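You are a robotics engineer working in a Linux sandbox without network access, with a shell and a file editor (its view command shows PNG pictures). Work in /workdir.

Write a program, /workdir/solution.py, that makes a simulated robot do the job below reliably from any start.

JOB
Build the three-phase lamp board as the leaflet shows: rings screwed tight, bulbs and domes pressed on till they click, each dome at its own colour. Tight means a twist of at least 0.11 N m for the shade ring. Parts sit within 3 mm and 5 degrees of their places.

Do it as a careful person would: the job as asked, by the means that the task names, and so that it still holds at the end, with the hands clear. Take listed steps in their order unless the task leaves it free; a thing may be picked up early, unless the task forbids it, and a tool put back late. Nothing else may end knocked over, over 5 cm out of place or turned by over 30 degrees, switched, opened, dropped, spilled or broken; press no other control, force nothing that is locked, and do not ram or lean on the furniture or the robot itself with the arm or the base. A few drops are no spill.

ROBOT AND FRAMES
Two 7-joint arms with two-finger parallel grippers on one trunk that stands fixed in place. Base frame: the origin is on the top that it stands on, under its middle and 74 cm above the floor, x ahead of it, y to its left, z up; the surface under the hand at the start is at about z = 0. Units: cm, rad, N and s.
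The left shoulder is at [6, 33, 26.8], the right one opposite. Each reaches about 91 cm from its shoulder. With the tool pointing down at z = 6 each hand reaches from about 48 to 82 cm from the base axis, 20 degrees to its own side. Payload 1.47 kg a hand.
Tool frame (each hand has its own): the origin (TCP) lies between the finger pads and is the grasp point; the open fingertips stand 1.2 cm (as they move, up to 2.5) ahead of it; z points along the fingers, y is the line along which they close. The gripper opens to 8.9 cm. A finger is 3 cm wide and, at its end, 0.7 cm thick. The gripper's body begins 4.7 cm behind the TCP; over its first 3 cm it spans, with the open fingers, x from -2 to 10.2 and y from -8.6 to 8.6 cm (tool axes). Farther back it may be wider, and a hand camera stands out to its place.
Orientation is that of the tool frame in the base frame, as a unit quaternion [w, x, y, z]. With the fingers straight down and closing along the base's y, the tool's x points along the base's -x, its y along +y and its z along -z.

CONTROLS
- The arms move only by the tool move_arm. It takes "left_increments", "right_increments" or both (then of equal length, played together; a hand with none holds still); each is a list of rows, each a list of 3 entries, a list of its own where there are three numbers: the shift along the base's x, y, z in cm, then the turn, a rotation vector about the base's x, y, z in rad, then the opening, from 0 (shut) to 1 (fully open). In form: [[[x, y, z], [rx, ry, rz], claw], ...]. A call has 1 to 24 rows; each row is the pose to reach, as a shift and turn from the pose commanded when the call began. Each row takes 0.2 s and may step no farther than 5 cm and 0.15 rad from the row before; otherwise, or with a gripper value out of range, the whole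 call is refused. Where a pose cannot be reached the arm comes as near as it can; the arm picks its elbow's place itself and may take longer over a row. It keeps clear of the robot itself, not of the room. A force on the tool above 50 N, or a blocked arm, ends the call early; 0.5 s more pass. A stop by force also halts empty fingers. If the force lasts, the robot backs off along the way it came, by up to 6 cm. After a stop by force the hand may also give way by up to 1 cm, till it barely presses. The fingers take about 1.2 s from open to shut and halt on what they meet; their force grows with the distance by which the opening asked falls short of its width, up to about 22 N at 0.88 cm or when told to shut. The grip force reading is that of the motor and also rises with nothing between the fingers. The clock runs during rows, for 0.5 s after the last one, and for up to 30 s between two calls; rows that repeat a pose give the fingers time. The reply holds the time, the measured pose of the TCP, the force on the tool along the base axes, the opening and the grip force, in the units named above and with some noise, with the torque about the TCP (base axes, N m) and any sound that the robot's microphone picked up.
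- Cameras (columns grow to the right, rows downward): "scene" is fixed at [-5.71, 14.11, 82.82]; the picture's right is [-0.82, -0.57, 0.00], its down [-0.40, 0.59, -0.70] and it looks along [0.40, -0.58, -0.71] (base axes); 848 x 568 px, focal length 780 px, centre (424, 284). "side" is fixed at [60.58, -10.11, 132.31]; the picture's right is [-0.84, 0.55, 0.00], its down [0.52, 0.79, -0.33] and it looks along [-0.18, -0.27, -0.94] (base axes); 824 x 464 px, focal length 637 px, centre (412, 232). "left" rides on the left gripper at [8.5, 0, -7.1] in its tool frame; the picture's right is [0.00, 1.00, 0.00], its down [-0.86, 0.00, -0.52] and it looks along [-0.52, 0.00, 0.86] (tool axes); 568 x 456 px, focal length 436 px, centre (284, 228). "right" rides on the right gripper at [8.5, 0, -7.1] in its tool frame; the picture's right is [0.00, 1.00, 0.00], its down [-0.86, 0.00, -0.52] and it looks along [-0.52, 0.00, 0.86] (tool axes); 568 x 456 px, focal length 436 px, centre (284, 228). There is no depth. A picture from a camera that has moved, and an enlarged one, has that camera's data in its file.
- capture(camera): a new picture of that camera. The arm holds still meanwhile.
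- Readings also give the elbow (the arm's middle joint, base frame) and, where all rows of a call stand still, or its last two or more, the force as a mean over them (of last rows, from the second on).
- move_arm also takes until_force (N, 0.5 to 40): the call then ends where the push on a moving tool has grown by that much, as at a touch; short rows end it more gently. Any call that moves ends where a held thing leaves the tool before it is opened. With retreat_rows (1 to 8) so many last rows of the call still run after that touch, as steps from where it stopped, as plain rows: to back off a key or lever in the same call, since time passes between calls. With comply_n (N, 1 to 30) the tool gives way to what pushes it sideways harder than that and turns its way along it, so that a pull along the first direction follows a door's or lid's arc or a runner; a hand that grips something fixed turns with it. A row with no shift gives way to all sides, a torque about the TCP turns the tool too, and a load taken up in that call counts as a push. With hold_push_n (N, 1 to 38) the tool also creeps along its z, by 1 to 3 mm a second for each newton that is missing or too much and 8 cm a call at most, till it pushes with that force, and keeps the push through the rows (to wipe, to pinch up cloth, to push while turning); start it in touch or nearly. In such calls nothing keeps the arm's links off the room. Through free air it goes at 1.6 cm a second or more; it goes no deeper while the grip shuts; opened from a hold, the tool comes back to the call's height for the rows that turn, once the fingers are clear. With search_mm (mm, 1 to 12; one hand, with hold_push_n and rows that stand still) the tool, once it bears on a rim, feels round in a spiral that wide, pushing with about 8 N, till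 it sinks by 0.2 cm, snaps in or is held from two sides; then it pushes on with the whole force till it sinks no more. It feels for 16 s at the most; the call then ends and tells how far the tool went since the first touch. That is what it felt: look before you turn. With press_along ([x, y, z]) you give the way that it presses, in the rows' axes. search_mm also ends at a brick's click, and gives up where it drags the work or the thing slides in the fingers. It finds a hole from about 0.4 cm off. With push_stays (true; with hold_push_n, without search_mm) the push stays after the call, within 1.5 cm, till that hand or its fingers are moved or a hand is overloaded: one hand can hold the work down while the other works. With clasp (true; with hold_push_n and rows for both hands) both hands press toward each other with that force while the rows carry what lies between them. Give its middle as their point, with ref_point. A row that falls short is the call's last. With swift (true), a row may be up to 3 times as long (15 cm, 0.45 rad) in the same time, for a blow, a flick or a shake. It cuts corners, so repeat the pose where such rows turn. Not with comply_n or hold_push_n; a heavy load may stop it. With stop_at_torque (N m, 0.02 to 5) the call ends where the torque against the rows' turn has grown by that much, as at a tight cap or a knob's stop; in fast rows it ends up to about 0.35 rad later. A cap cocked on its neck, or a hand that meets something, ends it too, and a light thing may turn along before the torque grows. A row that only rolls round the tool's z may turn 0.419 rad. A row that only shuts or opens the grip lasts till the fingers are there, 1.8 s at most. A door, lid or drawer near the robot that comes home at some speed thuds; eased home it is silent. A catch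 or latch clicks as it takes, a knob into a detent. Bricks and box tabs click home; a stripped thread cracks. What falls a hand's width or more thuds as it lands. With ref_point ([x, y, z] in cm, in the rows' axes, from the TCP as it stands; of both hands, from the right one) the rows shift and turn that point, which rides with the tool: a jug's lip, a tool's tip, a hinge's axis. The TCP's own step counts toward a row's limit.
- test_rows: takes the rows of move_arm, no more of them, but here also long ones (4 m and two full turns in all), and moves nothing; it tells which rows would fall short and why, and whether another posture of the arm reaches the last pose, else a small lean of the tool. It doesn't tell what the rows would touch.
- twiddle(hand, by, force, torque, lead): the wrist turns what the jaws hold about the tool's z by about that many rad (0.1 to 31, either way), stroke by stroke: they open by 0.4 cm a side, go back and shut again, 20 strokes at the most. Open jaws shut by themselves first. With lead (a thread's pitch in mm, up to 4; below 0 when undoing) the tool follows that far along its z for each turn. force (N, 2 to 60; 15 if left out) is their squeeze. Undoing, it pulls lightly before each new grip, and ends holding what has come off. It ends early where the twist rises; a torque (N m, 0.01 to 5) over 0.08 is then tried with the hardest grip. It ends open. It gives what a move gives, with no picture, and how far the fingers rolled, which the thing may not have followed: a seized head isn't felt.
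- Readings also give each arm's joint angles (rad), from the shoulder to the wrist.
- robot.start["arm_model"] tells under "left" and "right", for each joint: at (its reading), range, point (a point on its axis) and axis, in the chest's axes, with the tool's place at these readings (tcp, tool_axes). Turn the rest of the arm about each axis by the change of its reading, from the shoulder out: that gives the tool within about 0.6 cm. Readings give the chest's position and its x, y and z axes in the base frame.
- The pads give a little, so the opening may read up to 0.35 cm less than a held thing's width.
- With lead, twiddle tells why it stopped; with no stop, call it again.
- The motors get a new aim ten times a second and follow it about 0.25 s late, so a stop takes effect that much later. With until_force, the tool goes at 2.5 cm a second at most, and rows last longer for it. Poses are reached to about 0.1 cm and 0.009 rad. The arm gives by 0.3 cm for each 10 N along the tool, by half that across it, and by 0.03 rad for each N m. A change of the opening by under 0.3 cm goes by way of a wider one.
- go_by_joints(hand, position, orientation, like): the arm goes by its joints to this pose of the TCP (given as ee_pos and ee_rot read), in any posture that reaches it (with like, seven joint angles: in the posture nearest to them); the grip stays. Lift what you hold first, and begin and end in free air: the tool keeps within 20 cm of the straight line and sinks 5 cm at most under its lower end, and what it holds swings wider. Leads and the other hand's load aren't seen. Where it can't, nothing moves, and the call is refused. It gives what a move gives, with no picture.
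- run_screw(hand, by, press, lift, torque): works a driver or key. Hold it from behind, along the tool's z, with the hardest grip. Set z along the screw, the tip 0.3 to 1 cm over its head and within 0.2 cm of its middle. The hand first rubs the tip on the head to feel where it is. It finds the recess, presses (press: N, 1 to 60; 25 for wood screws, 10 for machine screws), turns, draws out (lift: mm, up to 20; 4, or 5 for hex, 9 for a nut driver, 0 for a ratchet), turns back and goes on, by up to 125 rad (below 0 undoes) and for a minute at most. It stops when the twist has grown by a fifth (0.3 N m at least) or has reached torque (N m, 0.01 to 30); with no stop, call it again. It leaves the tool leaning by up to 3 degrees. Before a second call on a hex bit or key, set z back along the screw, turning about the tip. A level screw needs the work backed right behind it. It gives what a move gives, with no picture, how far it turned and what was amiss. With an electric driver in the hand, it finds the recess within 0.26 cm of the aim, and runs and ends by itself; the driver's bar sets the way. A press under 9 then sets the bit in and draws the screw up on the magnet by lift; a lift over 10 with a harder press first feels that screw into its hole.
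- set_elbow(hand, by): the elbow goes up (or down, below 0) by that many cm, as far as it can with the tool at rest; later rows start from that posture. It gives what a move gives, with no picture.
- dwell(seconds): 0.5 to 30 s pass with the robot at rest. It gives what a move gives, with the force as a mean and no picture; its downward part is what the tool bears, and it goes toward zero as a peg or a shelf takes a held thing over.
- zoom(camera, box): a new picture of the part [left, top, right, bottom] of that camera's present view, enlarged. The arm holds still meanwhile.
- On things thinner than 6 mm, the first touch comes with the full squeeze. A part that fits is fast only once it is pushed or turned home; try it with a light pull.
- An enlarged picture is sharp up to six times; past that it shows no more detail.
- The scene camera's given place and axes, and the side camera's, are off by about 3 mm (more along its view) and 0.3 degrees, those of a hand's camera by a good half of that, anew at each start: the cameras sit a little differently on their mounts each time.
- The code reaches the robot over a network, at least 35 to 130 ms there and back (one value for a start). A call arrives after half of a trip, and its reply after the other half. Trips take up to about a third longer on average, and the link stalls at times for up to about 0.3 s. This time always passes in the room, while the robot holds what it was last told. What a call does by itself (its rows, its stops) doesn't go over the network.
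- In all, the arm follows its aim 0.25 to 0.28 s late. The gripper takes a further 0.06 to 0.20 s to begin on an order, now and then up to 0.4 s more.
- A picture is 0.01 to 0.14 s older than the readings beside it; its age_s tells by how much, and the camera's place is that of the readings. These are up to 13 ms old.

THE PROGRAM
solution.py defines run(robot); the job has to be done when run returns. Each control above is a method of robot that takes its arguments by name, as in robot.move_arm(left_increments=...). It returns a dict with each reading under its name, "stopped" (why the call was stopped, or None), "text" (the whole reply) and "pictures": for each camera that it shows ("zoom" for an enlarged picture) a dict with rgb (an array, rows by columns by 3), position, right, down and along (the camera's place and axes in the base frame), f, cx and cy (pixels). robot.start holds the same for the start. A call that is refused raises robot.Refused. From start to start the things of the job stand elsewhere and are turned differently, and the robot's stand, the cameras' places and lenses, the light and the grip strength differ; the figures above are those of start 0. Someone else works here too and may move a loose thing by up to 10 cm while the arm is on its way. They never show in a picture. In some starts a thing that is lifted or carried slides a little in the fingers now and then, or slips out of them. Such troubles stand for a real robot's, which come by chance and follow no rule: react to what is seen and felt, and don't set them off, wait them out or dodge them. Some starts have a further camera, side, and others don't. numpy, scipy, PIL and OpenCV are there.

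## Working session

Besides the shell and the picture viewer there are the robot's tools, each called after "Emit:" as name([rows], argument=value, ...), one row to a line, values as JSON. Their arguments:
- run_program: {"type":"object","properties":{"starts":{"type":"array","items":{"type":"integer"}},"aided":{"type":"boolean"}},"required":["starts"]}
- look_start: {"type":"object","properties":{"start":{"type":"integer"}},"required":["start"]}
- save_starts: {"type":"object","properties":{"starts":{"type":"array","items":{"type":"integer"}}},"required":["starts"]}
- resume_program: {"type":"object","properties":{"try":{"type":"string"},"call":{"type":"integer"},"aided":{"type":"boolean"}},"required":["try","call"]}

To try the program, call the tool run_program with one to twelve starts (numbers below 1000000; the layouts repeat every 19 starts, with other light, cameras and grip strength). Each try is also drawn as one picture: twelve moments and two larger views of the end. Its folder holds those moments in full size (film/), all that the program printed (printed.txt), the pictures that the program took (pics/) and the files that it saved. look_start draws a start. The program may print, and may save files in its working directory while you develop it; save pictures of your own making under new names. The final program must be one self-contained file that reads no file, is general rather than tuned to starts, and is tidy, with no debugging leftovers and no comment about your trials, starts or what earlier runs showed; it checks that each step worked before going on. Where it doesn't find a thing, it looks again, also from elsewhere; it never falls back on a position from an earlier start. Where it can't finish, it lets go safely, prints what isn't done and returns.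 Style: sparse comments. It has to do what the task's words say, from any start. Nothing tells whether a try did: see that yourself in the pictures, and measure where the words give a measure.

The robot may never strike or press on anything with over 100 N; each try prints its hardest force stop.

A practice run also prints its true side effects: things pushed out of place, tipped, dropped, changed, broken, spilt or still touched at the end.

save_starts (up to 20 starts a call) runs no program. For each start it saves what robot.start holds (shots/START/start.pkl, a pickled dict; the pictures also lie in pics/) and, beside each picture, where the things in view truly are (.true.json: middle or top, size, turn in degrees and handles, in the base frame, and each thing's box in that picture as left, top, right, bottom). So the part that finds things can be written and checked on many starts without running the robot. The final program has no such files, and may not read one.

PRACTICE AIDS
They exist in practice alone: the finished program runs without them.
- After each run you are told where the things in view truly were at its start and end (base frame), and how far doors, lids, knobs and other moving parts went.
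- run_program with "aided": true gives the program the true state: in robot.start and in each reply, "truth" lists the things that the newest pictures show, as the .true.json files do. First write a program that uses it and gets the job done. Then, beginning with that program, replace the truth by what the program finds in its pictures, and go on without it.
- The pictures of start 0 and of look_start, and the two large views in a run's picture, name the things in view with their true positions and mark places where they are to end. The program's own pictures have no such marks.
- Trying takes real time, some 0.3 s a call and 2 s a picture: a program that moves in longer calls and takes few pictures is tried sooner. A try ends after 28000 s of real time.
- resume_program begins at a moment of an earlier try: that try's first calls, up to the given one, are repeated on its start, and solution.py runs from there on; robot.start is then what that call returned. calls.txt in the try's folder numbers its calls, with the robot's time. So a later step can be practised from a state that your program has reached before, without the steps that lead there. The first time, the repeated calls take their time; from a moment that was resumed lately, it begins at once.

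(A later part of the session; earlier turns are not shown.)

```bash
cd /workdir && cat src/m1_base.py src/dev_drop.py src/dev_truth.py
```

```text
"""Builds the three-phase lamp board: plate, shade rings, bulbs, domes, guard bow.

Lengths are in cm. A thing's frame has its origin in the middle of its underside,
x along its length and z up.
"""
from dataclasses import dataclass, field

import cv2
import numpy as np
from scipy import ndimage
from scipy.sparse.csgraph import dijkstra
from scipy.spatial import ConvexHull
from scipy.spatial.transform import Rotation

HANDS = ('left', 'right')
OTHER = {'left': 'right', 'right': 'left'}
UP = np.array([0.0, 0.0, 1.0])
FULL_WIDTH = 8.89
CAMERA_AT = np.array([8.5, 0.0, -7.1])
CAMERA_ALONG = np.array([-0.517, 0.0, 0.856])

HOLDERS = (-6.0, 0.0, 6.0)
BOARD_TOP, COLLAR_TOP, HOLDER_TOP = 4.0, 5.7, 7.0
BOW_SPAN, BOW_BAR = 9.8, 11.6
SEAT = {'plate': 4.0, 'ring': 4.8, 'bulb': 5.7, 'dome': 5.7, 'bow': 1.5}
RADIUS = {'bulb': 1.05, 'dome': 1.7}
HEIGHT = {'plate': 0.4, 'ring': 1.2, 'bulb': 4.65, 'dome': 5.7, 'bow': 12.3}
MIDDLE = {'plate': 0.2, 'bulb': 2.3, 'dome': 2.85, 'bow': BOW_BAR, 'sleeve': BOW_BAR}
LONG = ('board', 'plate', 'stand', 'bow', 'sleeve')

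# Upright prisms round each thing: shift along it, half length, half width, rounding, height.
SOLIDS = {
    'board': [(0, 11.5, 4.8, 0, BOARD_TOP)] + [(x, 0, 0, 1.4, HOLDER_TOP) for x in HOLDERS],
    'plate': [(0, 11.2, 2.8, 0, 0.4)],
    'ring': [(0, 0, 0, 2.0, 1.2)],
    'bulb': [(0, 0, 0, 1.1, 4.7)],
    'dome': [(0, 0, 0, 1.7, 5.7)],
    'bow': [(0, 9.5, 0, 0.7, 12.3)],
    'sleeve': [(0, 4.5, 0.7, 0, 12.3)],
    'stand': [(0, 11.5, 2.5, 0, 3.6)],
}


class Trouble(Exception):
    """A step went wrong and may be tried again."""


class Lost(Trouble):
    """A part is not where it was thought to be."""


class NoWay(Trouble):
    """The arm cannot get to a place."""


def turn(vector):
    return Rotation.from_rotvec(vector).as_matrix()


def rotvec(matrix):
    return Rotation.from_matrix(matrix).as_rotvec()


def rz(angle):
    return turn([0.0, 0.0, angle])


def wrap(angle):
    return (angle + np.pi) % (2 * np.pi) - np.pi


def norm(vectors):
    return np.linalg.norm(vectors, axis=-1)


def unit(vectors):
    return vectors / np.maximum(norm(vectors), 1e-9)[..., None]


def heading_of(rot):
    return np.arctan2(rot[1, 0], rot[0, 0])


def facing(heading, pitch=0.0, roll=0.0):
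    """Tool pointing down with its camera towards the heading, then leaned about its y and x."""
    return rz(heading) @ np.diag([1.0, -1.0, -1.0]) @ turn([0, pitch, 0]) @ turn([roll, 0, 0])


def headings(count):
    return np.arange(count) * 2 * np.pi / count


def fingertip(width):
    """How far the fingertips stand ahead of the TCP."""
    return np.sqrt(30.25 - (width / 2 - 0.9) ** 2) - 3.0


def block(xs, ys, zs):
    return np.array([(x, y, z) for x in xs for y in ys for z in zs], float)


def part_balls(kind):
    """Centres and radius of balls round a part."""
    if kind == 'plate':
        return block(np.linspace(-10, 10, 9), (-1.5, 1.5), [0.2]), 1.5
    if kind == 'bow':
        legs = block((-BOW_SPAN, BOW_SPAN), [0], np.linspace(0.8, BOW_BAR, 6))
        return np.vstack([legs, block(np.linspace(-7, 7, 6), [0], [BOW_BAR])]), 0.8
    radius = SOLIDS[kind][0][3]
    return block([0], [0], np.linspace(0.7 * radius, max(0.7 * radius, HEIGHT[kind] - radius), 3)), radius


@dataclass(eq=False)
class Thing:
    kind: str
    pos: np.ndarray
    rot: np.ndarray = field(default_factory=lambda: np.eye(3))
    colour: str = ''
    fallen: bool = False
    held: bool = False
    fitted: bool = False

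    def at(self, points):
        return self.pos + np.asarray(points, float) @ self.rot.T

    def local(self, points):
        return (points - self.pos) @ self.rot

    def copy(self):
        return Thing(self.kind, self.pos.copy(), self.rot.copy(), self.colour, self.fallen, self.held)

    def askew(self):
        return self.fallen and self.kind in LONG

    def middle(self):
        return self.at([0, 0, MIDDLE[self.kind]]) if self.fallen else self.pos

    def bottom(self):
        _, length, width, rounding, height = SOLIDS[self.kind][0]
        x, y = length + rounding, width + rounding
        return self.at(block((-x, x), (-y, y), (0, height)))[:, 2].min()

    def solids(self):
        if self.fallen:
            centres, radius = part_balls(self.kind)
            return [(x, y, 0, 0, 0, radius, z + radius) for x, y, z in self.at(centres)]
        return [(*self.at([x, 0, 0])[:2], heading_of(self.rot), length, width, rounding, self.pos[2] + height)
                for x, length, width, rounding, height in SOLIDS[self.kind]]


class Room:
    """What the arms must keep off. Until it has been seen, it is taken to be narrow and full."""
    LEAN = 0.54
    MAST_FOOT = [(0, 0, 0, 0, 0, 5.6, 4.6), (-2.3, 0, 0, 9.7, 2.9, 0, 9.6)]

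    def __init__(self):
        self.right_edge = -41.0
        self.far_wall = 64.0
        self.leaflets = [(-200.0, 200.0, 45.0)]
        self.unknown = [(40, 0, 0, 24, 100, 0, 12.8)]
        self.things = []
        self.leeway = 10.0

    def all(self, kind):
        return [thing for thing in self.things if thing.kind == kind]

    def shelf_gap(self, points):
        """The shelf to the right: all below and above its open bay, a beam, cartons, a post; and how far to reach in."""
        x, y, z = np.moveaxis(points, -1, 0)
        past, before = x - 30.3, y - self.right_edge + 2.5
        return np.min([outside(past, before, z - 41), outside(past, before, 75 - z),
                       outside(past, np.abs(before + 1.5) - 1.5, 72 - z),
                       outside(past + 10, before + 11, z - 47.5),
                       outside(np.abs(past + 5) - 5, np.abs(before + 2.5) - 2.5), before + self.leeway], 0)

    def wall_gap(self, points):
        """Distance of each point from the shelf, the walls and the leaflets, which lean back."""
        x, y, z = np.moveaxis(points, -1, 0)
        gap = np.minimum(np.minimum(self.shelf_gap(points), self.far_wall - x), x + 32)
        near = (x > 32) & (z < 40)
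        low, high, foot = np.array(self.leaflets).T
        x, y, z = x[near, None], y[near, None], z[near, None]
        ahead = (foot + self.LEAN * z - x) / np.hypot(1, self.LEAN)
        gap[near] = np.minimum(gap[near], outside(ahead, np.maximum(low - y, y - high), z - 27).min(1))
        return gap

    def gap(self, points, skip=()):
        """Distance of each point from the nearest obstacle other than the table."""
        gap = self.wall_gap(points)
        solids = [solid for thing in self.things if thing not in skip for solid in thing.solids()]
        low = points[..., 2] < 22
        gap[low] = np.minimum(gap[low], solid_gap(points[low], self.MAST_FOOT + self.unknown + solids))
        return gap


def solid_gap(points, solids):
    cx, cy, yaw, length, width, rounding, top = np.array(solids).T
    dx, dy = points[:, :1] - cx, points[:, 1:2] - cy
    along = np.abs(dx * np.cos(yaw) + dy * np.sin(yaw)) - length
    across = np.abs(dy * np.cos(yaw) - dx * np.sin(yaw)) - width
    return outside(outside(along, across) - rounding, points[:, 2:] - top).min(1)


def outside(*excess):
    """Signed distance from a box, given how far a point lies beyond each pair of its faces."""
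    excess = np.array(np.broadcast_arrays(*excess))
    return np.sqrt((np.maximum(excess, 0) ** 2).sum(0)) + np.minimum(excess.max(0), 0)




_random, _left = None, {}
_bring = Job.bring


def _dropping_bring(self, hand, place):
    body, kind = self.body, self.body.part[hand].kind
    if not _left.get(kind):
        return _bring(self, hand, place)
    _left[kind] -= 1
    share = _random.uniform(0.0, 0.95)
    plans, stops = self.seat_plans(hand, self.seat(kind, place), body.hold[hand])
    body.park(OTHER[hand])
    if self.origin.fallen:
        body.take(plans)
        self.check_hold(hand, [self.eyes.shoot(hand, 'over_' + kind)])
        log('RECOVERED', kind)
        body.move(hand, body.pos(hand) + [-6 * share, 4 * _random.normal(), 0], rz(0.5 * _random.normal()) @ body.rot(hand))
    else:
        path = np.array([body.joints(hand)] + body.route(hand, plans[0].q))
        at = share * (len(path) - 1)
        for q in path[1:int(at) + 1]:
            body.swing(hand, q)
        body.swing(hand, path[int(at)] + (at % 1) * (path[int(at) + 1] - path[int(at)]))
    body.move(hand, body.pos(hand), turn(0.06 * unit(np.r_[_random.normal(size=2), 0])) @ body.rot(hand))
    body.set_width(hand, body.width(hand) + 1.0)
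    body.call('dwell', seconds=1.0)
    body.set_width(hand, 0)
    log('DROPPED', kind, round(share, 2))
    raise Trouble('test drop')


def _build(self):
    global _random
    if self.attempt(self.eyes.explore):
        _random = np.random.default_rng(int(self.board.pos[0] * 1e4))
        _left.update(plate=1, bow=1)
        for kind in ('plate', 'bow'):
            print(kind, self.attempt(self.fit, kind, 0.0))
    self.attempt(self.leave)


Job.build, Job.bring = _build, _dropping_bring
import pickle, time
np.set_printoptions(precision=2, suppress=True, linewidth=170)
KIND = {'lamp board': 'board', 'front plate': 'plate', 'shade ring': 'ring', 'push-in bulb': 'bulb', 'guard bow': 'bow',
        'guard stand': 'stand', 'red lamp dome': 'dome', 'blue lamp dome': 'dome', 'yellow lamp dome': 'dome'}
DEV = {'n': 0, 'calls': 0, 'dump': True, 'truth': [], 'time': 0, 'log': None}


def log(*words):
    if DEV['log'] is None:
        DEV['log'] = open('log.txt', 'w')
    print(f'[{DEV["calls"]} {DEV["time"]:.0f}s]', *words, file=DEV['log'], flush=True)


def trace(body, control, arguments, reply):
    DEV['calls'] += 1
    extra = {k: v for k, v in reply.items() if v and not k.startswith(
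        ('left_', 'right_', 'chest', 'time', 'text', 'pictures', 'truth', 'stops so far', 'stopped in row')) and 'joints allow' not in k}
    if 'stopped' in extra and ('as much as was asked' in extra['stopped'] or 'amount asked' in extra['stopped']):
        del extra['stopped']
    if 'time' in reply:
        DEV['time'] = reply['time']
    if extra:
        log('      ', control, extra)
    if reply.get('truth'):
        DEV['truth'] = reply['truth']


def dump(body, picture, camera, tag):
    DEV['n'] += 1
    if DEV['dump']:
        record = dict(picture, png=cv2.imencode('.jpg', picture['rgb'], [cv2.IMWRITE_JPEG_QUALITY, 97, cv2.IMWRITE_JPEG_SAMPLING_FACTOR, cv2.IMWRITE_JPEG_SAMPLING_FACTOR_444])[1], rgb=None, camera=camera, tag=tag, truth=DEV['truth'],
                      hands={h: (body.pos(h), body.rot(h), body.width(h), body.joints(h)) for h in HANDS},
                      things=[(t.kind, t.pos, t.rot, t.colour, t.held) for t in body.room.things + [p for p in body.part.values() if p]],
                      mounts=DEV.get('mounts'), call=DEV['calls'])
        pickle.dump(record, open(f'd{DEV["n"]:03d}_{tag}.pkl', 'wb'))


def as_thing(t):
    return Thing(KIND[t['name']], np.array([*t['centre'][:2], t['centre'][2] - t['size'][2] / 2 if t['tilt'] < 20 else 0]),
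                 rz(np.radians(t['yaw'])), t['name'].split()[0] if 'dome' in t['name'] else '')


def versus(thing):
    mid = thing.at([0, 0, HEIGHT.get(thing.kind, {'board': 7, 'stand': 3.6}.get(thing.kind)) / 2])
    near = sorted([t for t in DEV['truth'] if KIND.get(t['name']) == thing.kind], key=lambda t: norm(t['centre'] - mid))
    text = f'{thing.colour}{thing.kind} {thing.pos} yaw {np.degrees(heading_of(thing.rot)):.1f} tilt {np.degrees(np.arccos(min(1, thing.rot[2, 2]))):.1f}'
    if near:
        t = near[0]
        error = mid - t['centre']
        text += f' | err {error} yaw {t["yaw"]} tilt {t["tilt"]}' + (' BIGERR' if norm(error) > 0.3 else '')
    return text


def feel(body, hand, words):
    log(f'    {words} F={body.state[hand + "_wrist_force"]} Mz={body.twist(hand)} w={body.width(hand)} z={body.pos(hand)[2]}')
```

```bash
cd /workdir && cat src/m2_arm.py
```

```text
# ---------------------------------------------------------------- arms

def beads(first, last, count):
    return np.linspace(first, last, count)


# Balls (x, y, z, radius) round the right arm's links, from its shoulder, with all joints at zero.
LINKS = [
    np.vstack([beads((0, 0, -24, 5), (0, 0, -12, 4.8), 4), beads((-2, 0, -27, 6.5), (0, 0, -28, 6.5), 2)]),
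    np.vstack([beads((0, -1, -8, 4.8), (0, -1, 0, 5.3), 3), (0, 4, 0, 5)]),
    np.vstack([beads((0, 8.5, 0, 5.3), (0, 8.5, 11, 4.8), 4), beads((0, 4, 13, 4.8), (0, -0.5, 17, 5), 3)]),
    np.vstack([beads((1, 0, 22, 4.7), (5.25, 2.5, 29.3, 4.7), 3), (5.25, -4, 29.3, 4.6)]),
    np.vstack([beads((5.25, -9, 29.3, 4.6), (-2.5, -9, 40, 4.4), 4),
               (-2.5, -4, 41, 4.4), (-2.5, 1, 38, 4.5), (-2.5, 0, 46, 4.4)]),
    np.vstack([beads((-2.5, -1, 50, 4.2), (-2.5, -7, 57, 3.3), 3), (-2.5, -7, 63.5, 4.2)]),
    np.vstack([beads((-2.5, 2, 63.5, 4.5), (-10.1, 0, 63.5, 4.4), 3),
               beads((-10.1, 0, 60.5, 4.2), (-10.1, 0, 70, 4.2), 3)]),
]
MAST = np.vstack([beads((-0.5, 0, 10, 2.6), (-17, 0, 66, 2.6), 19), (-15, 0, 72, 11)])


def gripper_balls(width):
    """Balls (x, y, z, radius, distance to keep) round the gripper, in the tool frame."""
    half, tip = width / 2, fingertip(width)
    side = [(x, half + 0.3, tip - 0.4, 0.4, 0.2) for x in (-1.15, 0, 1.15)]
    side += [(x, half + 0.6, tip - z, 0.7, 0.2) for x in (-0.9, 0, 0.9) for z in (1.6, 2.6, 3.6)]
    side += [(x, half + 1.3, tip - 4.6, 1.3, 0.4) for x in (-0.7, 0.7)]
    side += [(0, 2.2 + 0.42 * width, -4.0, 1.8, 0.5), (0, 3.6 + 0.35 * width, -6.0, 2.0, 0.5),
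             (0, 2.3, -7.4, 3.0, 0.5), (0, 1.6, -11, 3.8, 0.6), (0, 1.5, -15.5, 4.3, 0.8)]
    side = np.array(side)
    middle = [(-3.9, 0, -9.9, 2.2, 0.6), (8.7, 0, -8, 2.3, 0.6), (6, 0, -10.5, 1.8, 0.6), (3.8, 0, -12.5, 1.8, 0.6)]
    return np.vstack([side, side * [1, -1, 1, 1, 1], middle])


def load_balls(kind, hold):
    """Balls round a part, in the frame of the tool whose pose in the part's frame is `hold`."""
    centres, radius = part_balls(kind)
    return np.c_[(centres - hold[0]) @ hold[1], np.tile([radius, 0.5], (len(centres), 1))]


class Arm:
    """Kinematics of one arm, for many postures at once."""

    def __init__(self, model, chest, axes, sign):
        self.sign = sign
        self.low, self.high = np.array(model['range']).T
        self.set_joints(np.array(model['point']) @ axes + chest, unit(np.array(model['axis']) @ axes))
        self.tcp = np.array(model['tcp']) @ axes + chest
        self.tool = Rotation.from_matrix((np.array(model['tool_axes']) @ axes).T).as_matrix()
        zero = -np.array([model['at']])
        (self.tcp,), (self.tool,), (points,), (spins,) = self.chain(zero)
        self.set_joints(points, spins)
        self.link_of = np.concatenate([[k] * len(balls) for k, balls in enumerate(LINKS)])
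        self.links = np.vstack(LINKS) * [1, sign, 1, 1] + [*points[0], 0]

    def set_joints(self, points, axes):
        self.points, self.axes = points, axes
        self.cross = np.array([np.cross(np.eye(3), axis) for axis in axes])

    def frames(self, q):
        rot = np.tile(np.eye(3), (len(q), 8, 1, 1))
        shift = np.zeros((len(q), 8, 3))
        for k, (point, cross) in enumerate(zip(self.points, self.cross)):
            angle = q[:, k, None, None]
            rot[:, k + 1] = rot[:, k] @ (np.eye(3) + np.sin(angle) * cross + (1 - np.cos(angle)) * (cross @ cross))
            shift[:, k + 1] = shift[:, k] + (rot[:, k] - rot[:, k + 1]) @ point
        return rot, shift

    def chain(self, q):
        """The TCP, the tool's axes, and a point on and the direction of each joint's axis."""
        rot, shift = self.frames(q)
        points = np.einsum('nkij,kj->nki', rot[:, :7], self.points) + shift[:, :7]
        axes = np.einsum('nkij,kj->nki', rot[:, :7], self.axes)
        return rot[:, 7] @ self.tcp + shift[:, 7], rot[:, 7] @ self.tool, points, axes

    def solve(self, pos, rot, q, elbow_give=1.0, rounds=25):
        """Postures near q that reach the poses, and which of them do."""
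        q = np.array(q, float)
        give = np.array([1, 1, elbow_give, 1, 1, 1, 1])
        for _ in range(rounds):
            tcp, tool, points, axes = self.chain(q)
            error = np.hstack([pos - tcp, 30 * rotvec(rot @ tool.transpose(0, 2, 1))])
            jac = np.concatenate([np.cross(axes, tcp[:, None] - points), 30 * axes], 2) * give[:, None]
            gram = jac.transpose(0, 2, 1) @ jac + 0.3 * np.eye(6)
            step = (jac @ np.linalg.solve(gram, error[..., None]))[..., 0] * give
            q += step / np.maximum(1, np.abs(step).max(1, keepdims=True) / 0.5)
        q[:, ::2] = wrap(q[:, ::2])
        return q, (norm(error) < 0.02) & (self.slack(q) > 0.06)

    def slack(self, q):
        return np.minimum(np.minimum(q - self.low, self.high - q).min(-1), q[..., 3] - 0.3)

    def seeds(self, pos, rot, swivel):
        wrist = pos - 25 * rot[:, :, 2] - self.points[0]
        bearing = np.arctan2(wrist[:, 1], wrist[:, 0])
        reach = np.clip(norm(wrist) / 70, 0, 1)
        q = np.zeros((len(pos), 7))
        q[:, 0], q[:, 1], q[:, 2] = self.sign * bearing - swivel, 1.8 * reach - 1.2, swivel
        q[:, 3], q[:, 5] = 3.3 - 2.2 * reach, 1.1
        q[:, 6] = wrap(self.sign * (bearing - np.arctan2(rot[:, 1, 0], rot[:, 0, 0])))
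        return q

    def balls(self, q, width, load=None):
        """Centres for each posture, radii and distances to keep: the links first, then the hand."""
        rot, shift = self.frames(q)
        hand = gripper_balls(width) if load is None else np.vstack([gripper_balls(width), load])
        link_of = np.r_[self.link_of, [7] * len(hand)]
        local = np.vstack([self.links[:, :3], hand[:, :3] @ self.tool.T + self.tcp])
        centres = np.einsum('nmij,mj->nmi', rot[:, link_of], local) + shift[:, link_of]
        return centres, np.r_[self.links[:, 3], hand[:, 3]], np.r_[[1.5] * len(self.links), hand[:, 4]], link_of


def spacing(first, second):
    """Distances between two batches of point sets."""
    square = (first ** 2).sum(-1)[..., None] + (second ** 2).sum(-1)[..., None, :]
    return np.sqrt(np.maximum(square - 2 * first @ np.swapaxes(second, -1, -2), 0))


@dataclass(eq=False)
class Plan:
    """A posture from which the tool can go straight to the pose of index `choice`."""
    hand: str
    choice: int
    q: np.ndarray
    score: float


class Body:
    """The robot: its readings, and moves that keep clear of the room."""
    SWIVELS = (0.0, 0.5, -0.5, 1.0, -1.0, 1.6, -1.6)
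    PACE = np.array([1.0, 1.0, 0.8, 0.8, 0.5, 0.5, 0.2])

    def __init__(self, robot, room):
        self.robot, self.room = robot, room
        self.state = dict(robot.start)
        chest, axes = np.array(self.state['chest position']), np.array(self.state['chest axes'])
        self.arms = {hand: Arm(self.state['arm_model'][hand], chest, axes, sign)
                     for hand, sign in zip(HANDS, (-1, 1))}
        self.claw = {hand: min(1.0, self.width(hand) / FULL_WIDTH) for hand in HANDS}
        self.part, self.hold, self.load = (dict.fromkeys(HANDS) for _ in range(3))
        self.rest = {}
        self.bumps, self.trail = ({hand: [] for hand in HANDS} for _ in range(2))
        self.heard = ''
        self.random = np.random.default_rng(0)

    def pos(self, hand):
        return np.array(self.state[hand + '_ee_pos'], float)

    def rot(self, hand):
        return Rotation.from_quat(np.roll(self.state[hand + '_ee_rot'], -1)).as_matrix()

    def joints(self, hand):
        return np.array(self.state[hand + '_joint angles'], float)

    def width(self, hand):
        return self.state[hand + '_gripper_width']

    def twist(self, hand):
        return self.state[hand + '_moment'][2]

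    def call(self, control, **arguments):
        reply = getattr(self.robot, control)(**arguments)
        self.state.update(reply)
        self.heard += ' ' + str(reply.get('heard') or '')
        for hand, part in self.part.items():
            if part:
                part.rot = self.rot(hand) @ self.hold[hand][1].T
                part.pos = self.pos(hand) - part.rot @ self.hold[hand][0]
        trace(self, control, arguments, reply)  #D
        return reply

    def attach(self, hand, part):
        """From now on the part rides with the tool."""
        part.held = True
        self.part[hand], self.hold[hand] = part, (part.local(self.pos(hand)), part.rot.T @ self.rot(hand))
        self.load[hand] = load_balls(part.kind, self.hold[hand])

    def detach(self, hand):
        part = self.part[hand]
        part.held = False
        self.part[hand] = self.hold[hand] = self.load[hand] = None
        return part

    # -- planning

    def clearance(self, *arguments, **options):
        return self.gaps(*arguments, **options).min(1)

    def gaps(self, hand, q, width, load=None, skip=(), other=None, least=0.0):
        """For each posture, the gaps round the arm as multiples of the distance to keep."""
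        centres, radius, keep, link = self.arms[hand].balls(q, width, load)
        base, base_radius = centres[:, link <= 2], radius[link <= 2]
        ends = link >= 5
        own = (spacing(centres[:, ends], base) - base_radius).min(2) - radius[ends]
        centres, radius, keep = centres[:, link > 0], radius[link > 0], np.maximum(keep[link > 0], least)
        gap = self.room.gap(centres, skip)
        gap = np.minimum(gap, np.where(keep > 0.3, centres[..., 2], centres[..., 2] + 0.6))
        gap = np.minimum(gap, (spacing(centres, MAST[:, :3]) - MAST[:, 3]).min(2) - 0.5)
        partner = OTHER[hand]
        other = self.joints(partner) if other is None else other
        (fixed,), fixed_radius, _, _ = self.arms[partner].balls(other[None], self.width(partner), self.load[partner])
        gap = np.minimum(gap, (spacing(centres, fixed) - fixed_radius).min(2) - 1.5)
        bumps = [norm((q - posture) * self.PACE) / 0.3 for posture in self.bumps[hand]]
        return np.column_stack([(gap - radius) / keep, 1 + own, *bumps])

    def plans(self, hand, poses, width, rise=0.0, load=None, skip=(), costs=None, other=None, need=1.0):
        """Ways to stand shifted by `rise` from one of the poses and go straight to it, the best first."""
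        arm = self.arms[hand]
        choice = np.repeat(np.arange(len(poses)), len(self.SWIVELS))
        swivel = np.tile(self.SWIVELS, len(poses))
        pos, rot = (np.array(column)[choice] for column in zip(*poses))
        rise = np.broadcast_to(rise, (len(poses), 3))[choice]
        other = self.rest[OTHER[hand]] if other is None else other
        q, good = arm.solve(pos, rot, arm.seeds(pos, rot, swivel), elbow_give=0.05)
        clear, slack = np.full(len(q), 3.0), arm.slack(q)
        for share in np.linspace(0, 1, 4) if rise.any() else [1]:
            if not good.any():
                return []
            k = np.flatnonzero(good)
            lifted, reached = arm.solve(pos[k] + share * rise[k], rot[k], q[k], rounds=6)
            gap = self.clearance(hand, lifted, width, load if share == 1 else None, skip, other)
            clear[k], slack[k] = np.minimum(clear[k], gap), np.minimum(slack[k], arm.slack(lifted))
            good[k] = reached & (clear[k] > need) & (np.abs(lifted - q[k]).max(1) < 0.6)
            q[k] = lifted
        score = clear + 2 * np.minimum(slack, 0.4) - 0.4 * np.abs(q[:, 2]) + 2.5 * np.minimum(q[:, 1] + 0.9, 0)
        score -= 0.25 * norm((q - self.joints(hand)) * self.PACE)
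        if costs is not None:
            score -= np.asarray(costs)[choice]
        return [Plan(hand, choice[k], q[k], score[k]) for k in np.argsort(-score) if good[k]]

    def edge_is_clear(self, hand, first, last):
        count = 3 + int(norm((last - first) * self.PACE) / 0.03)
        q = np.linspace(first, last, count)
        gap = self.gaps(hand, q, self.width(hand), self.load[hand], least=1.0)
        ends = np.minimum(gap, np.maximum(0.4, gap.min(1, keepdims=True)))
        share = np.linspace(0, 1, count)[:, None]
        return bool((gap >= np.minimum(1, np.minimum(ends[0] + share, ends[-1] + 1 - share) - 0.1)).all())

    def vias(self, hand, start, goal, count):
        """Postures round and above the way between two others."""
        arm = self.arms[hand]
        first, last = arm.chain(np.array([start, goal]))[0]
        share = self.random.choice([0.0, 1.0, 0.3, 0.5, 0.7], count)[:, None]
        guess = start + share * (goal - start)
        guess[:, 2] += self.random.normal(0, 0.3, count)
        spread = self.random.choice([0.0, 0.4, 1.0], count)[:, None]
        pos = first + share * (last - first) + spread * self.random.normal(0, 12, (count, 3)) * [1, 1, 0]
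        rot = arm.chain(guess)[1]
        away = UP + self.random.random((count, 1)) * (-rot[:, :, 2] - UP)
        pos += away * self.random.uniform(2, 10 + 15 * spread)
        vias, good = arm.solve(pos, rot, guess, elbow_give=0.3, rounds=12)
        return vias[good]

    def route(self, hand, goal, effort=0):
        """Postures that lead to the goal: straight, by way of higher ones or, at the last, of earlier ones."""
        start = self.joints(hand)
        if not effort and self.edge_is_clear(hand, start, goal):
            return [goal]
        vias = self.vias(hand, start, goal, (160, 480, 480, 20)[effort])
        if effort == 3:
            vias = np.vstack([vias, *self.trail[hand][-30:]])
        free = self.clearance(hand, vias, self.width(hand), self.load[hand], least=1.0) > 1.3
        nodes = np.vstack([start, goal, vias[free]])
        cost = norm((nodes[:, None] - nodes) * self.PACE) + 0.15
        cost[0, 1] = cost[1, 0] = 0
        checked = set()
        for _ in range(250):
            before = dijkstra(cost, indices=0, return_predecessors=True)[1]
            if before[1] < 0:
                break
            path = [1]
            while path[0]:
                path.insert(0, before[path[0]])
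            for edge in zip(path, path[1:]):
                if edge not in checked and not self.edge_is_clear(hand, *nodes[list(edge)]):
                    cost[edge] = cost[edge[::-1]] = 0
                    break
                checked.add(edge)
            else:
                return list(nodes[path[1:]])
        return None

    # -- moving

    def travel(self, hand, goal):
        """Go through free air to a posture; False if no way is found."""
        for effort in range(4):
            path = self.route(hand, goal, effort)
            if path and all(self.swing(hand, q) for q in path):
                return True
        return False

    def swing(self, hand, goal):
        """Short steps, so that the arm keeps to the checked line between its postures. False if it does not."""
        arm, start = self.arms[hand], self.joints(hand)
        elbow = arm.chain(np.linspace(start, goal, 9))[2][:, 3, 2]
        count = int(max(np.abs(goal - start)[:6].max() / 0.6, 8 * np.abs(np.diff(elbow)).max() / 6)) + 1
        for q in np.linspace(start, goal, count + 1)[1:]:
            if not self.hop(hand, q) or np.abs(self.joints(hand) - q).max() > 0.3:
                log('   posture', hand, q, self.joints(hand), start, goal)  #D
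                return False
        return True

    def hop(self, hand, q):
        (pos,), (rot,), _, _ = self.arms[hand].chain(q[None])
        orientation = np.roll(Rotation.from_matrix(rot).as_quat(), 1)
        try:
            reply = self.call('go_by_joints', hand=hand, position=pos.tolist(),
                              orientation=orientation.tolist(), like=q.tolist())
        except self.robot.Refused as refusal:  #D
            log('   refused', hand, np.round(q, 2), refusal)  #D
            return False  #D
        except self.robot.Refused:
            return False
        if reply['stopped']:
            self.bumps[hand].append(self.joints(hand) + 0.15 * unit(q - self.joints(hand)))
            raise Trouble(reply['stopped'])
        self.trail[hand].append(self.joints(hand))
        return True

    def way_from_shelf(self):
        """Postures that draw the right arm back if it is close to the shelf; out of the bay, round the post."""
        arm, room, width = self.arms['right'], self.room, self.width('right')
        path = [self.joints('right')]
        x, y, z = self.pos('right')
        if x < 23 and z < 39:
            room.right_edge = min(room.right_edge, y - 2)
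        leeway, room.leeway = room.leeway, max(room.leeway, room.right_edge - y + 10)
        for _ in range(240):
            tries = path[-1] + np.vstack([np.zeros(7), 0.04 * unit(self.random.normal(size=(150, 7)))])
            centres, radius, _, link = arm.balls(tries, width)
            x, y, _ = np.moveaxis(centres[:, link > 4] - [0, room.right_edge, 0], -1, 0)
            gap = (room.shelf_gap(centres[0]) - radius).min()
            if min(y[0].min() - 2, gap - 1.5) > (0 if len(path) > 1 else -2.5):
                break
            inside = ((x[0] < 26) & (y[0] < -4)).any()
            squeeze = np.maximum(0, 2.5 - 1.5 * self.gaps('right', tries, width, least=1.5))
            away = np.average(2 * np.maximum(0, 12 - y) + 4 * inside * np.maximum(0, x - 16), 1, radius[link > 4] ** 2)
            cramped = (arm.slack(tries) < 0.1) | (tries[:, 5] > max(2.5, path[0][5]))
            path.append(tries[np.argmin((squeeze ** 2).sum(1) + away + 100 * cramped)])
        room.leeway = leeway
        return path[:0:-4][::-1]

    def take(self, plans, target=None):
        """Travel to the first plan that works; with `target`, its pose must be in straight reach."""
        for plan in plans[:1] + plans[1::4][:5]:
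            self.park(OTHER[plan.hand])
            if self.travel(plan.hand, plan.q) and (target is None or self.in_reach(plan.hand, *target[plan.choice])):
                return plan
        raise NoWay('no free way there')

    def in_reach(self, hand, pos, rot):
        rows = self.rows(hand, pos, rot, 2.0, 0.14)
        reply = self.robot.test_rows(**{hand + '_increments': rows})
        if any('fall short' in key for key in reply): log('   test_rows', reply['text'])  #D
        return not any('fall short' in key and value for key, value in reply.items())

    def choose_rest(self):
        for hand, y in zip(HANDS, (38, -33)):
            poses = [(np.array([x, y, z]), facing(h)) for x, z in ((24, 58), (30, 55)) for h in headings(8)]
            costs = [0.0] * 8 + [0.5] * 8
            plans = self.plans(hand, poses, FULL_WIDTH, costs=costs, other=np.zeros(7))
            self.rest[hand] = min(plans[:12], key=lambda plan: abs(plan.q[2]) + 0.2 * abs(plan.q[6])).q

    def park(self, hand):
        if np.abs(self.joints(hand) - self.rest[hand]).max() > 0.15 and not self.travel(hand, self.rest[hand]):
            raise Trouble(f'the {hand} arm cannot get out of the way')

    def rows(self, hand, pos, rot, step, turn_step):
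        shift, spin = pos - self.pos(hand), rotvec(rot @ self.rot(hand).T)
        count = int(np.clip(np.ceil(max(norm(shift) / step, norm(spin) / turn_step)), 1, 24))
        return [[(shift * k / count).tolist(), (spin * k / count).tolist(), self.claw[hand]]
                for k in range(1, count + 1)]

    def play(self, hand, rows, **options):
        """Run rows; True if they ended early at a touch or torque that was asked for."""
        reply = self.call('move_arm', **{hand + '_increments': rows}, **options)
        stopped = reply['stopped'] or ''
        if stopped and not any(words in stopped for words in ('asked', 'sank', 'search')):
            raise Trouble(stopped)
        return bool(stopped)

    def move(self, hand, pos, rot=None, step=2.0, **options):
        rot = self.rot(hand) if rot is None else rot
        return self.play(hand, self.rows(hand, pos, rot, step, 0.14), **options)

    def settle(self, hand, pos, rot, within=0.06):
        for _ in range(4):
            error = pos - self.pos(hand)
            if norm(error * [1, 1, 0.4]) < within and norm(rotvec(rot @ self.rot(hand).T)) < 0.012:
                return
            self.move(hand, pos, rot)

    def set_width(self, hand, width):
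        self.claw[hand] = float(np.clip(width / FULL_WIDTH, 0, 1))
        self.play(hand, [[[0, 0, 0], [0, 0, 0], self.claw[hand]]])
```

```bash
cd /workdir && cat src/m4_find.py
```

```text
# ---------------------------------------------------------------- finding things

CELL = 0.25
XS, YS = np.arange(-12, 80, CELL), np.arange(-100, 70, CELL)
COLOURS = ('red', 'yellow', 'blue')
PROPPED = 3.0
# What each kind looks like from above, and the height at which its outline is widest.
LOOKS = {'board': ('vivid', 4.0), 'plate': ('pale', 1.5), 'stand': ('wood', 3.6), 'bulb': ('pale', 4.0),
         'dome': (None, 4.3)}


def level(z):
    return np.stack(np.broadcast_arrays(XS[:, None], YS, float(z)), -1)


def cells(length):
    return int(round(length / CELL))


def table_samples(picture, room):
    """The nearly grey colours that a picture shows where the table is sure to be."""
    points = level(0)[cells(22):cells(56):4, (YS > room.right_edge) & (YS < 30)][:, ::4].reshape(-1, 3)
    hues = picture.sample(picture.hues, picture.project(points)[None])[0][picture.sees(points)]
    return hues[(np.abs(hues[:, 1:]) < 0.2).all(1) & (hues[:, 1] - hues[:, 2] < 0.14)]


def commonest(hues):
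    if not len(hues):
        return np.array([4.6, -0.05, 0.02])
    crowd = norm(hues[:, None, 1:] - hues[::len(hues) // 100 + 1, 1:]) < 0.04
    return np.median(hues[crowd[:, crowd.sum(0).argmax()]], 0)


def looks(name, hues):
    """Which of these colours, taken relative to the table's, are of the named sort."""
    light, red, blue = np.moveaxis(hues, -1, 0)
    warm = red - blue
    return {'table': (np.abs(warm) < 0.065) & (light < 0.55),
            'vivid': np.abs(warm) > 0.36,
            'paper': (warm > 0.08) & (warm < 0.38),
            'cream': (warm < 0.38) & ((warm > 0.08) | ((warm > -0.1) & (light > 0.5))),
            'pale': (np.abs(warm - 0.17) < 0.22) & (light + 2 * warm > 0.4),
            'wood': (warm > 0.36) & (red < 0.9) & (blue > -1.0),
            'black': (np.abs(warm - 0.1) < 0.22) & (light < 0.2),
            'red': red > 0.8,
            'yellow': (blue < -0.85) & (red < 0.6),
            'blue': warm < -0.45}[name]


def top_views(pictures, z, layer):
    """For each picture: a layer of it laid onto the level z, and where that is seen."""
    points = level(z)
    return [(picture.sample(layer(picture).astype(np.float32), picture.project(points)), picture.sees(points))
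            for picture in pictures]


def evidence(pictures, name, z):
    """From above: 1 where the named colour is seen, -1 where another one is, 0 where nothing is."""
    views = top_views(pictures, z, lambda picture: looks(name, picture.hues))
    return sum((2 * view - 1) * seen for view, seen in views) / np.maximum(1, sum(seen for _, seen in views))


def correlate(layer, template):
    return cv2.filter2D(layer.astype(np.float32), -1, template.astype(np.float32), borderType=cv2.BORDER_CONSTANT)


def peaks(score, least, apart):
    found = np.argwhere((score == ndimage.maximum_filter(score, cells(apart))) & (score > least))
    return sorted(map(tuple, found), key=lambda cell: -score[cell])


def best_places(kind, colour, span, rate, least):
    """Where a template, given as a function of places along and across it, rates best at any of its turns."""
    dx, dy = np.mgrid[-cells(span):cells(span) + 1, -cells(span):cells(span) + 1] * CELL
    best, turned = np.full((len(XS), len(YS)), -1.0), np.zeros((len(XS), len(YS)))
    for yaw in np.arange(0, np.pi, 0.07) if kind in LONG else [0.0]:
        score = rate(dx * np.cos(yaw) + dy * np.sin(yaw), dy * np.cos(yaw) - dx * np.sin(yaw))
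        turned[score > best], best = yaw, np.maximum(best, score)
    return [Thing(kind, np.array([XS[i], YS[j], 0.0]), rz(turned[i, j]), colour) for i, j in peaks(best, least, 3)[:12]]


def blobs(kind, colour, pictures, fallen=False):
    """Likely places of a thing: where its colour fills its shape and ends round it."""
    def rate(along, across):
        distance = outside(np.abs(along) - length, np.abs(across) - width) - rounding
        inner, outer = (distance < -0.1) & (distance > -1.5), (distance > 0.2) & (distance < 1.0)
        return correlate(layer, inner / inner.sum() - outer / outer.sum()) / 2

    name, z = LOOKS[kind]
    _, length, width, rounding, _ = SOLIDS[kind][0]
    layer = evidence(pictures, name or colour, rounding if fallen else z)
    return best_places(kind, colour, length + rounding + 2, rate, 0.3)


def sleeves(picture):
    """Likely places of the bow's sleeve: a dark strip between two edges, with a thinner bar at both its ends."""
    def rate(along, across):
        def mean(layer, x, length, y):
            line = (np.abs(along - x) < length) * np.exp(-0.5 * ((across - y) / 0.15) ** 2)
            return correlate(layer, line / line.sum())

        slope = np.tensordot([across[1, 0] - across[0, 0], across[0, 1] - across[0, 0]], slopes, 1) / CELL
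        sides = np.minimum(mean(slope, 0, 4.2, 0.7), mean(-slope, 0, 4.2, -0.7))
        ends = np.minimum(*[mean(np.abs(slope), x, 1.8, 0) for x in (-6.7, 6.7)])
        return sides + 0.5 * ends + 0.5 * mean(black, 0, 4.2, 0)

    (hues, seen), = top_views([picture], PROPPED, lambda picture: picture.hues)
    slopes, black = np.array(np.gradient(hues[..., 0])), looks('black', hues) - 1.0
    slopes *= seen / (np.hypot(*slopes) + 0.04)
    return best_places('sleeve', '', 8.5, rate, 0.2)


def annuli(pictures):
    """Likely places of rings, whose colour says little: where edges run round both rims."""
    dx, dy = np.mgrid[-10:11, -10:11] * CELL
    rims = sum(np.exp(-0.5 * ((np.hypot(dx, dy) - radius) / 0.12) ** 2) for radius in (1.47, 1.97))
    template = rims * np.exp(-2j * np.arctan2(dy, dx)) / rims.sum()
    best = np.zeros((len(XS), len(YS)))
    for view, seen in top_views(pictures, HEIGHT['ring'], lambda picture: picture.hues):
        slopes = np.gradient(view, axis=0) + 1j * np.gradient(view, axis=1)
        field = (slopes ** 2 * [1, 4, 4]).sum(-1)
        field *= seen / (np.abs(field) + 0.03 ** 2)
        best = np.maximum(best, correlate(field.real, template.real) - correlate(field.imag, template.imag))
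    return [Thing('ring', np.array([XS[i], YS[j], 0.0])) for i, j in peaks(best, 0.3, 2)[:30]]


SKIN = {'board': ('vivid', block((-10, -8.5, -3, 3, 8.5, 10), (-3.8, 3.8), [BOARD_TOP])),
        'plate': ('cream', block((-10, -8, -3, 3, 8, 10), (-2, 2), [0.4])),
        'stand': ('wood', block((-8, -4, 0, 4, 8), (-1.8, 1.8), [3.6])),
        'bow': ('black', block(np.linspace(-4, 4, 12), [0], [BOW_BAR])),
        'ring': ('black', disc(1.72, 1.2)),
        'bulb': ('pale', disc(0.5, 3.9)),
        'dome': (None, disc(1.0, 4.0))}


def share_of(name, points, pictures, things):
    """The share of these points, where no thing hides them, that is of the named colour."""
    votes = [looks(name, picture.sample(picture.hues, picture.project(seen)[None])[0])
             for picture in pictures if len(seen := points[picture.sees(points, things)])]
    return np.mean(np.concatenate(votes)) if votes else 1.0


def colour_fits(thing, pictures, others):
    name, skin = SKIN[thing.kind]
    return share_of(name or thing.colour, thing.at(skin), pictures, others)


# Heights at which a loose thing's underside may be, and how much of its outline must be on edges.
FLOORS = {'board': (0,), 'stand': (0,), 'plate': (1.2, 0), 'ring': (0,), 'bulb': (0, 0.4), 'dome': (0,), 'bow': (0.45,)}
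ANY_WAY = np.diag([0.5, 0.5, 0.5, 0.06, 0.06, 0.06])
SURE = {'board': 0.66, 'stand': 0.63, 'plate': 0.72, 'ring': 0.72, 'bulb': 0.6, 'dome': 0.7, 'bow': 0.66}


def locate(thing, pictures, others=(), reach=1.0, strict=1.0):
    """Put a thing that stands about where it is thought to onto its pictures. Gives its merit, 0 if it is not there."""
    spin = 0.05 if thing.kind in LONG else 0.3 * thing.fallen
    probe = thing.copy()
    others = [other for other in others if other is not thing]
    search(probe, pictures, on_table(reach, spin), others)
    match = fit(probe, pictures, ANY_WAY if thing.askew() else on_table(0.5, spin), others)
    colour = colour_fits(probe, pictures, others)
    DEV['match'] = np.array([match.share, match.visible, colour, match.doubt.max()])  #D
    least_colour = 0.3 if thing.kind in ('board', 'plate') else 0.7 if strict == 1 else 0.0
    if match.share < strict * SURE[thing.kind] or match.doubt.max() > 0.3 or colour < least_colour:
        return 0.0
    if match.visible < 0.45 and thing.kind not in LONG:
        return 0.0
    thing.pos, thing.rot = probe.pos, probe.rot
    return match.share + 0.3 * colour


def on_its_floor(thing, pictures, others):
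    """A bulb with wood all round it is in its block; the plate's height comes from the pictures together."""
    probe = thing.copy()
    if thing.kind == 'bulb':
        collar = probe.pos * [1, 1, 0] + disc(1.45, 1.4)
        wood = share_of('wood', collar, pictures, others + [thing])
        log('  wood', round(wood, 2))  #D
        probe.pos[2] = FLOORS['bulb'][int(wood > 0.65)]
    else:
        freedoms = np.vstack([on_table(0.5, 0.02), [0, 0, 0.6, 0, 0, 0]])
        search(probe, pictures, freedoms[[0, 1, 3]], others)
        fit(probe, pictures, freedoms, others)
        log('  height', versus(probe))  #D
        probe.pos[2] = min(FLOORS[thing.kind], key=lambda z: abs(z - probe.pos[2]))
    return probe


def standing(guess):
    """The ways in which a thing that is seen at a place may stand there."""
    spins = (0, np.pi) if guess.kind == 'board' else (0,)
    return [Thing(guess.kind, guess.pos + z * UP, guess.rot @ rz(spin), guess.colour)
            for z in FLOORS[guess.kind] for spin in spins]


def lying(guess):
    """The ways in which a bulb or dome may lie there, with its x upwards."""
    rots = [rz(heading) @ turn([0, -np.pi / 2, 0]) for heading in headings(12)]
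    return [Thing(guess.kind, guess.pos + rot @ [RADIUS[guess.kind], 0, -3.0], rot, guess.colour, True)
            for rot in rots]


def sight_line(thing, eye):
    """The freedoms of a long thing that one eye hardly tells: its distance and its slope."""
    ray = unit(thing.middle() - eye)
    return np.array([np.r_[5 * ray, 0, 0, 0], np.r_[0, 0, 0, 0.45 * unit(np.cross(ray, thing.rot[:, 0]))]])


def glimpses(kind, pictures):
    """Places where one of the pictures seems to show the plate or the bow's sleeve, each with its camera's place."""
    rated = []
    for picture in pictures:
        eye = picture.pose()[0]
        for guess in sleeves(picture)[:6] if kind == 'bow' else blobs(kind, '', [picture])[:2]:
            z = PROPPED if kind == 'bow' else LOOKS[kind][1]
            thing = Thing(guess.kind, guess.pos + (z - MIDDLE[kind]) * UP, guess.rot, fallen=True)
            search(thing, [picture], np.vstack([on_table(0.8, 0.05), sight_line(thing, eye)[0]]))
            match = fit(thing, [picture], 3 * ANY_WAY, reaches=(4, 3, 2))
            rated.append((match.share * min(1, match.visible + 0.5), thing, eye))
    return [(thing, eye) for merit, thing, eye in sorted(rated, key=lambda entry: -entry[0]) if merit > 0.6]


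def propped(kind, glimpse, eye, pictures, others):
    """How the plate or the bow lies, at any height, slope and roll, that was glimpsed from the eye."""
    unsure = sight_line(glimpse, eye)
    search(glimpse, pictures, unsure)
    fit(glimpse, pictures, 3 * ANY_WAY, reaches=(8, 6, 4, 3))
    roll, rated = np.r_[0, 0, 0, glimpse.rot[:, 0]], []
    for angle in headings(18) if kind == 'bow' else [0]:
        thing = Thing(kind, glimpse.pos, glimpse.rot, fallen=True)
        displace(thing, angle * roll, thing.middle())
        search(thing, pictures, np.array([roll * (0.2 if kind == 'bow' else 0.5)]), others)
        match = fit(thing, pictures, 2 * ANY_WAY, others, reaches=(6, 4, 3))
        rated.append((match.share * min(1, match.visible + 0.3) * (thing.bottom() > -0.8), thing))
    thing = max(rated, key=lambda pair: pair[0])[1]
    for z in FLOORS[kind]:
        if thing.rot[2, 2] > 0.9985 and abs(thing.pos[2] - z) < 0.35:
            return Thing(kind, thing.pos * [1, 1, 0] + z * UP, rz(heading_of(thing.rot)))
    return thing


def find(kind, colour, pictures, room, known, fallen=False):
    """Things of a kind that the pictures show apart from the known ones, the surest first."""
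    def free(thing, others):
        middle = thing.middle()[None] * [1, 1, 0] + 0.5 * UP
        taken = [solid for other in others if other.kind != 'bow' for solid in other.solids()]
        return (room.wall_gap(middle)[0] > 0.3 and middle[0, 1] > room.right_edge
                and solid_gap(middle, room.MAST_FOOT[:1] + taken)[0] > SOLIDS[kind][0][3] / 2)

    def gather(guesses, versions):
        for guess in guesses:
            if free(guess, known + [thing for merit, thing in rated if merit > 1.15]):
                rated.extend((locate(thing, pictures, known, reach, strict), thing) for thing in versions(guess))

    reach, strict = (1.6, 0.7) if kind == 'board' else (1.0, 1.0)
    rated, found = [], []
    gather(annuli(pictures) if kind == 'ring' else blobs(kind, colour, pictures), standing)
    if fallen and kind in RADIUS:
        gather(blobs(kind, colour, pictures, fallen), lying)
    for merit, thing in sorted(rated, key=lambda pair: -pair[0]):
        if merit and free(thing, known + found):
            found.append(thing)
            if fallen and kind in RADIUS: log('   rated', round(merit, 2), versus(thing))  #D
    return found


def label_colours(board, pictures):
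    """The colour that is named at each holder, or None if the three are not seen."""
    labels = {}
    for x in HOLDERS:
        points = board.at(block(x + np.linspace(-1.2, 1.2, 5), [LABEL_Y], [BOARD_TOP]))
        hues = np.vstack([picture.sample(picture.hues, picture.project(points)[None])[0][picture.sees(points, [board])]
                          for picture in pictures])
        if not len(hues):
            return None
        _, red, blue = np.median(hues, 0)
        labels[x] = 'blue' if blue > red else 'yellow' if -blue > 1.5 * red else 'red'
    return labels if len(set(labels.values())) == 3 else None


def map_room(room, pictures):
    """Set the table's right edge and the leaflets' feet. Gives where bare table is seen."""
    def opened(mask, x, y):
        return cv2.morphologyEx(mask.astype(np.uint8), cv2.MORPH_OPEN, np.ones((cells(x) | 1, cells(y) | 1))) > 0

    views = top_views(pictures, 0, lambda picture: looks('table', picture.hues))
    table = opened(sum((view > 0.5) & seen for view, seen in views) > 0, 0.75, 0.75)
    rows = np.r_[-200, YS[opened(table, 4, 1).any(0) & (YS < -30)], -30]
    room.right_edge = min(room.right_edge, rows[1:][np.diff(rows) > 3].max())
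    sheet = opened(~table & (YS > room.right_edge), 8, 8) & opened(evidence(pictures, 'paper', 0) >= 0, 0.75, 6) & (XS > 44)[:, None]
    foot = np.where(sheet.any(0), XS[sheet.argmax(0)], 80)
    runs, first = [], 0
    for k in range(1, len(YS) + 1):
        if k == len(YS) or np.ptp(foot[first:k + 1]) > 2:
            runs.append((YS[first] - 0.5, YS[k - 1] + 0.5, foot[first:k].min() - 0.2))
            first = k
    low, high, main = max((run for run in runs if -2 < run[0] - room.right_edge < 30),
                          key=lambda run: (run[2] < 64) * (run[1] - run[0]), default=(-200, 200, 45))
    room.far_wall = min(main, 55) + 19
    room.leaflets = [(low - 4, high + 1.5, main)] + [(left, right, max(x, main) if left < low else x)
                                           for left, right, x in runs if x < 64 and left != low]
    return table
```

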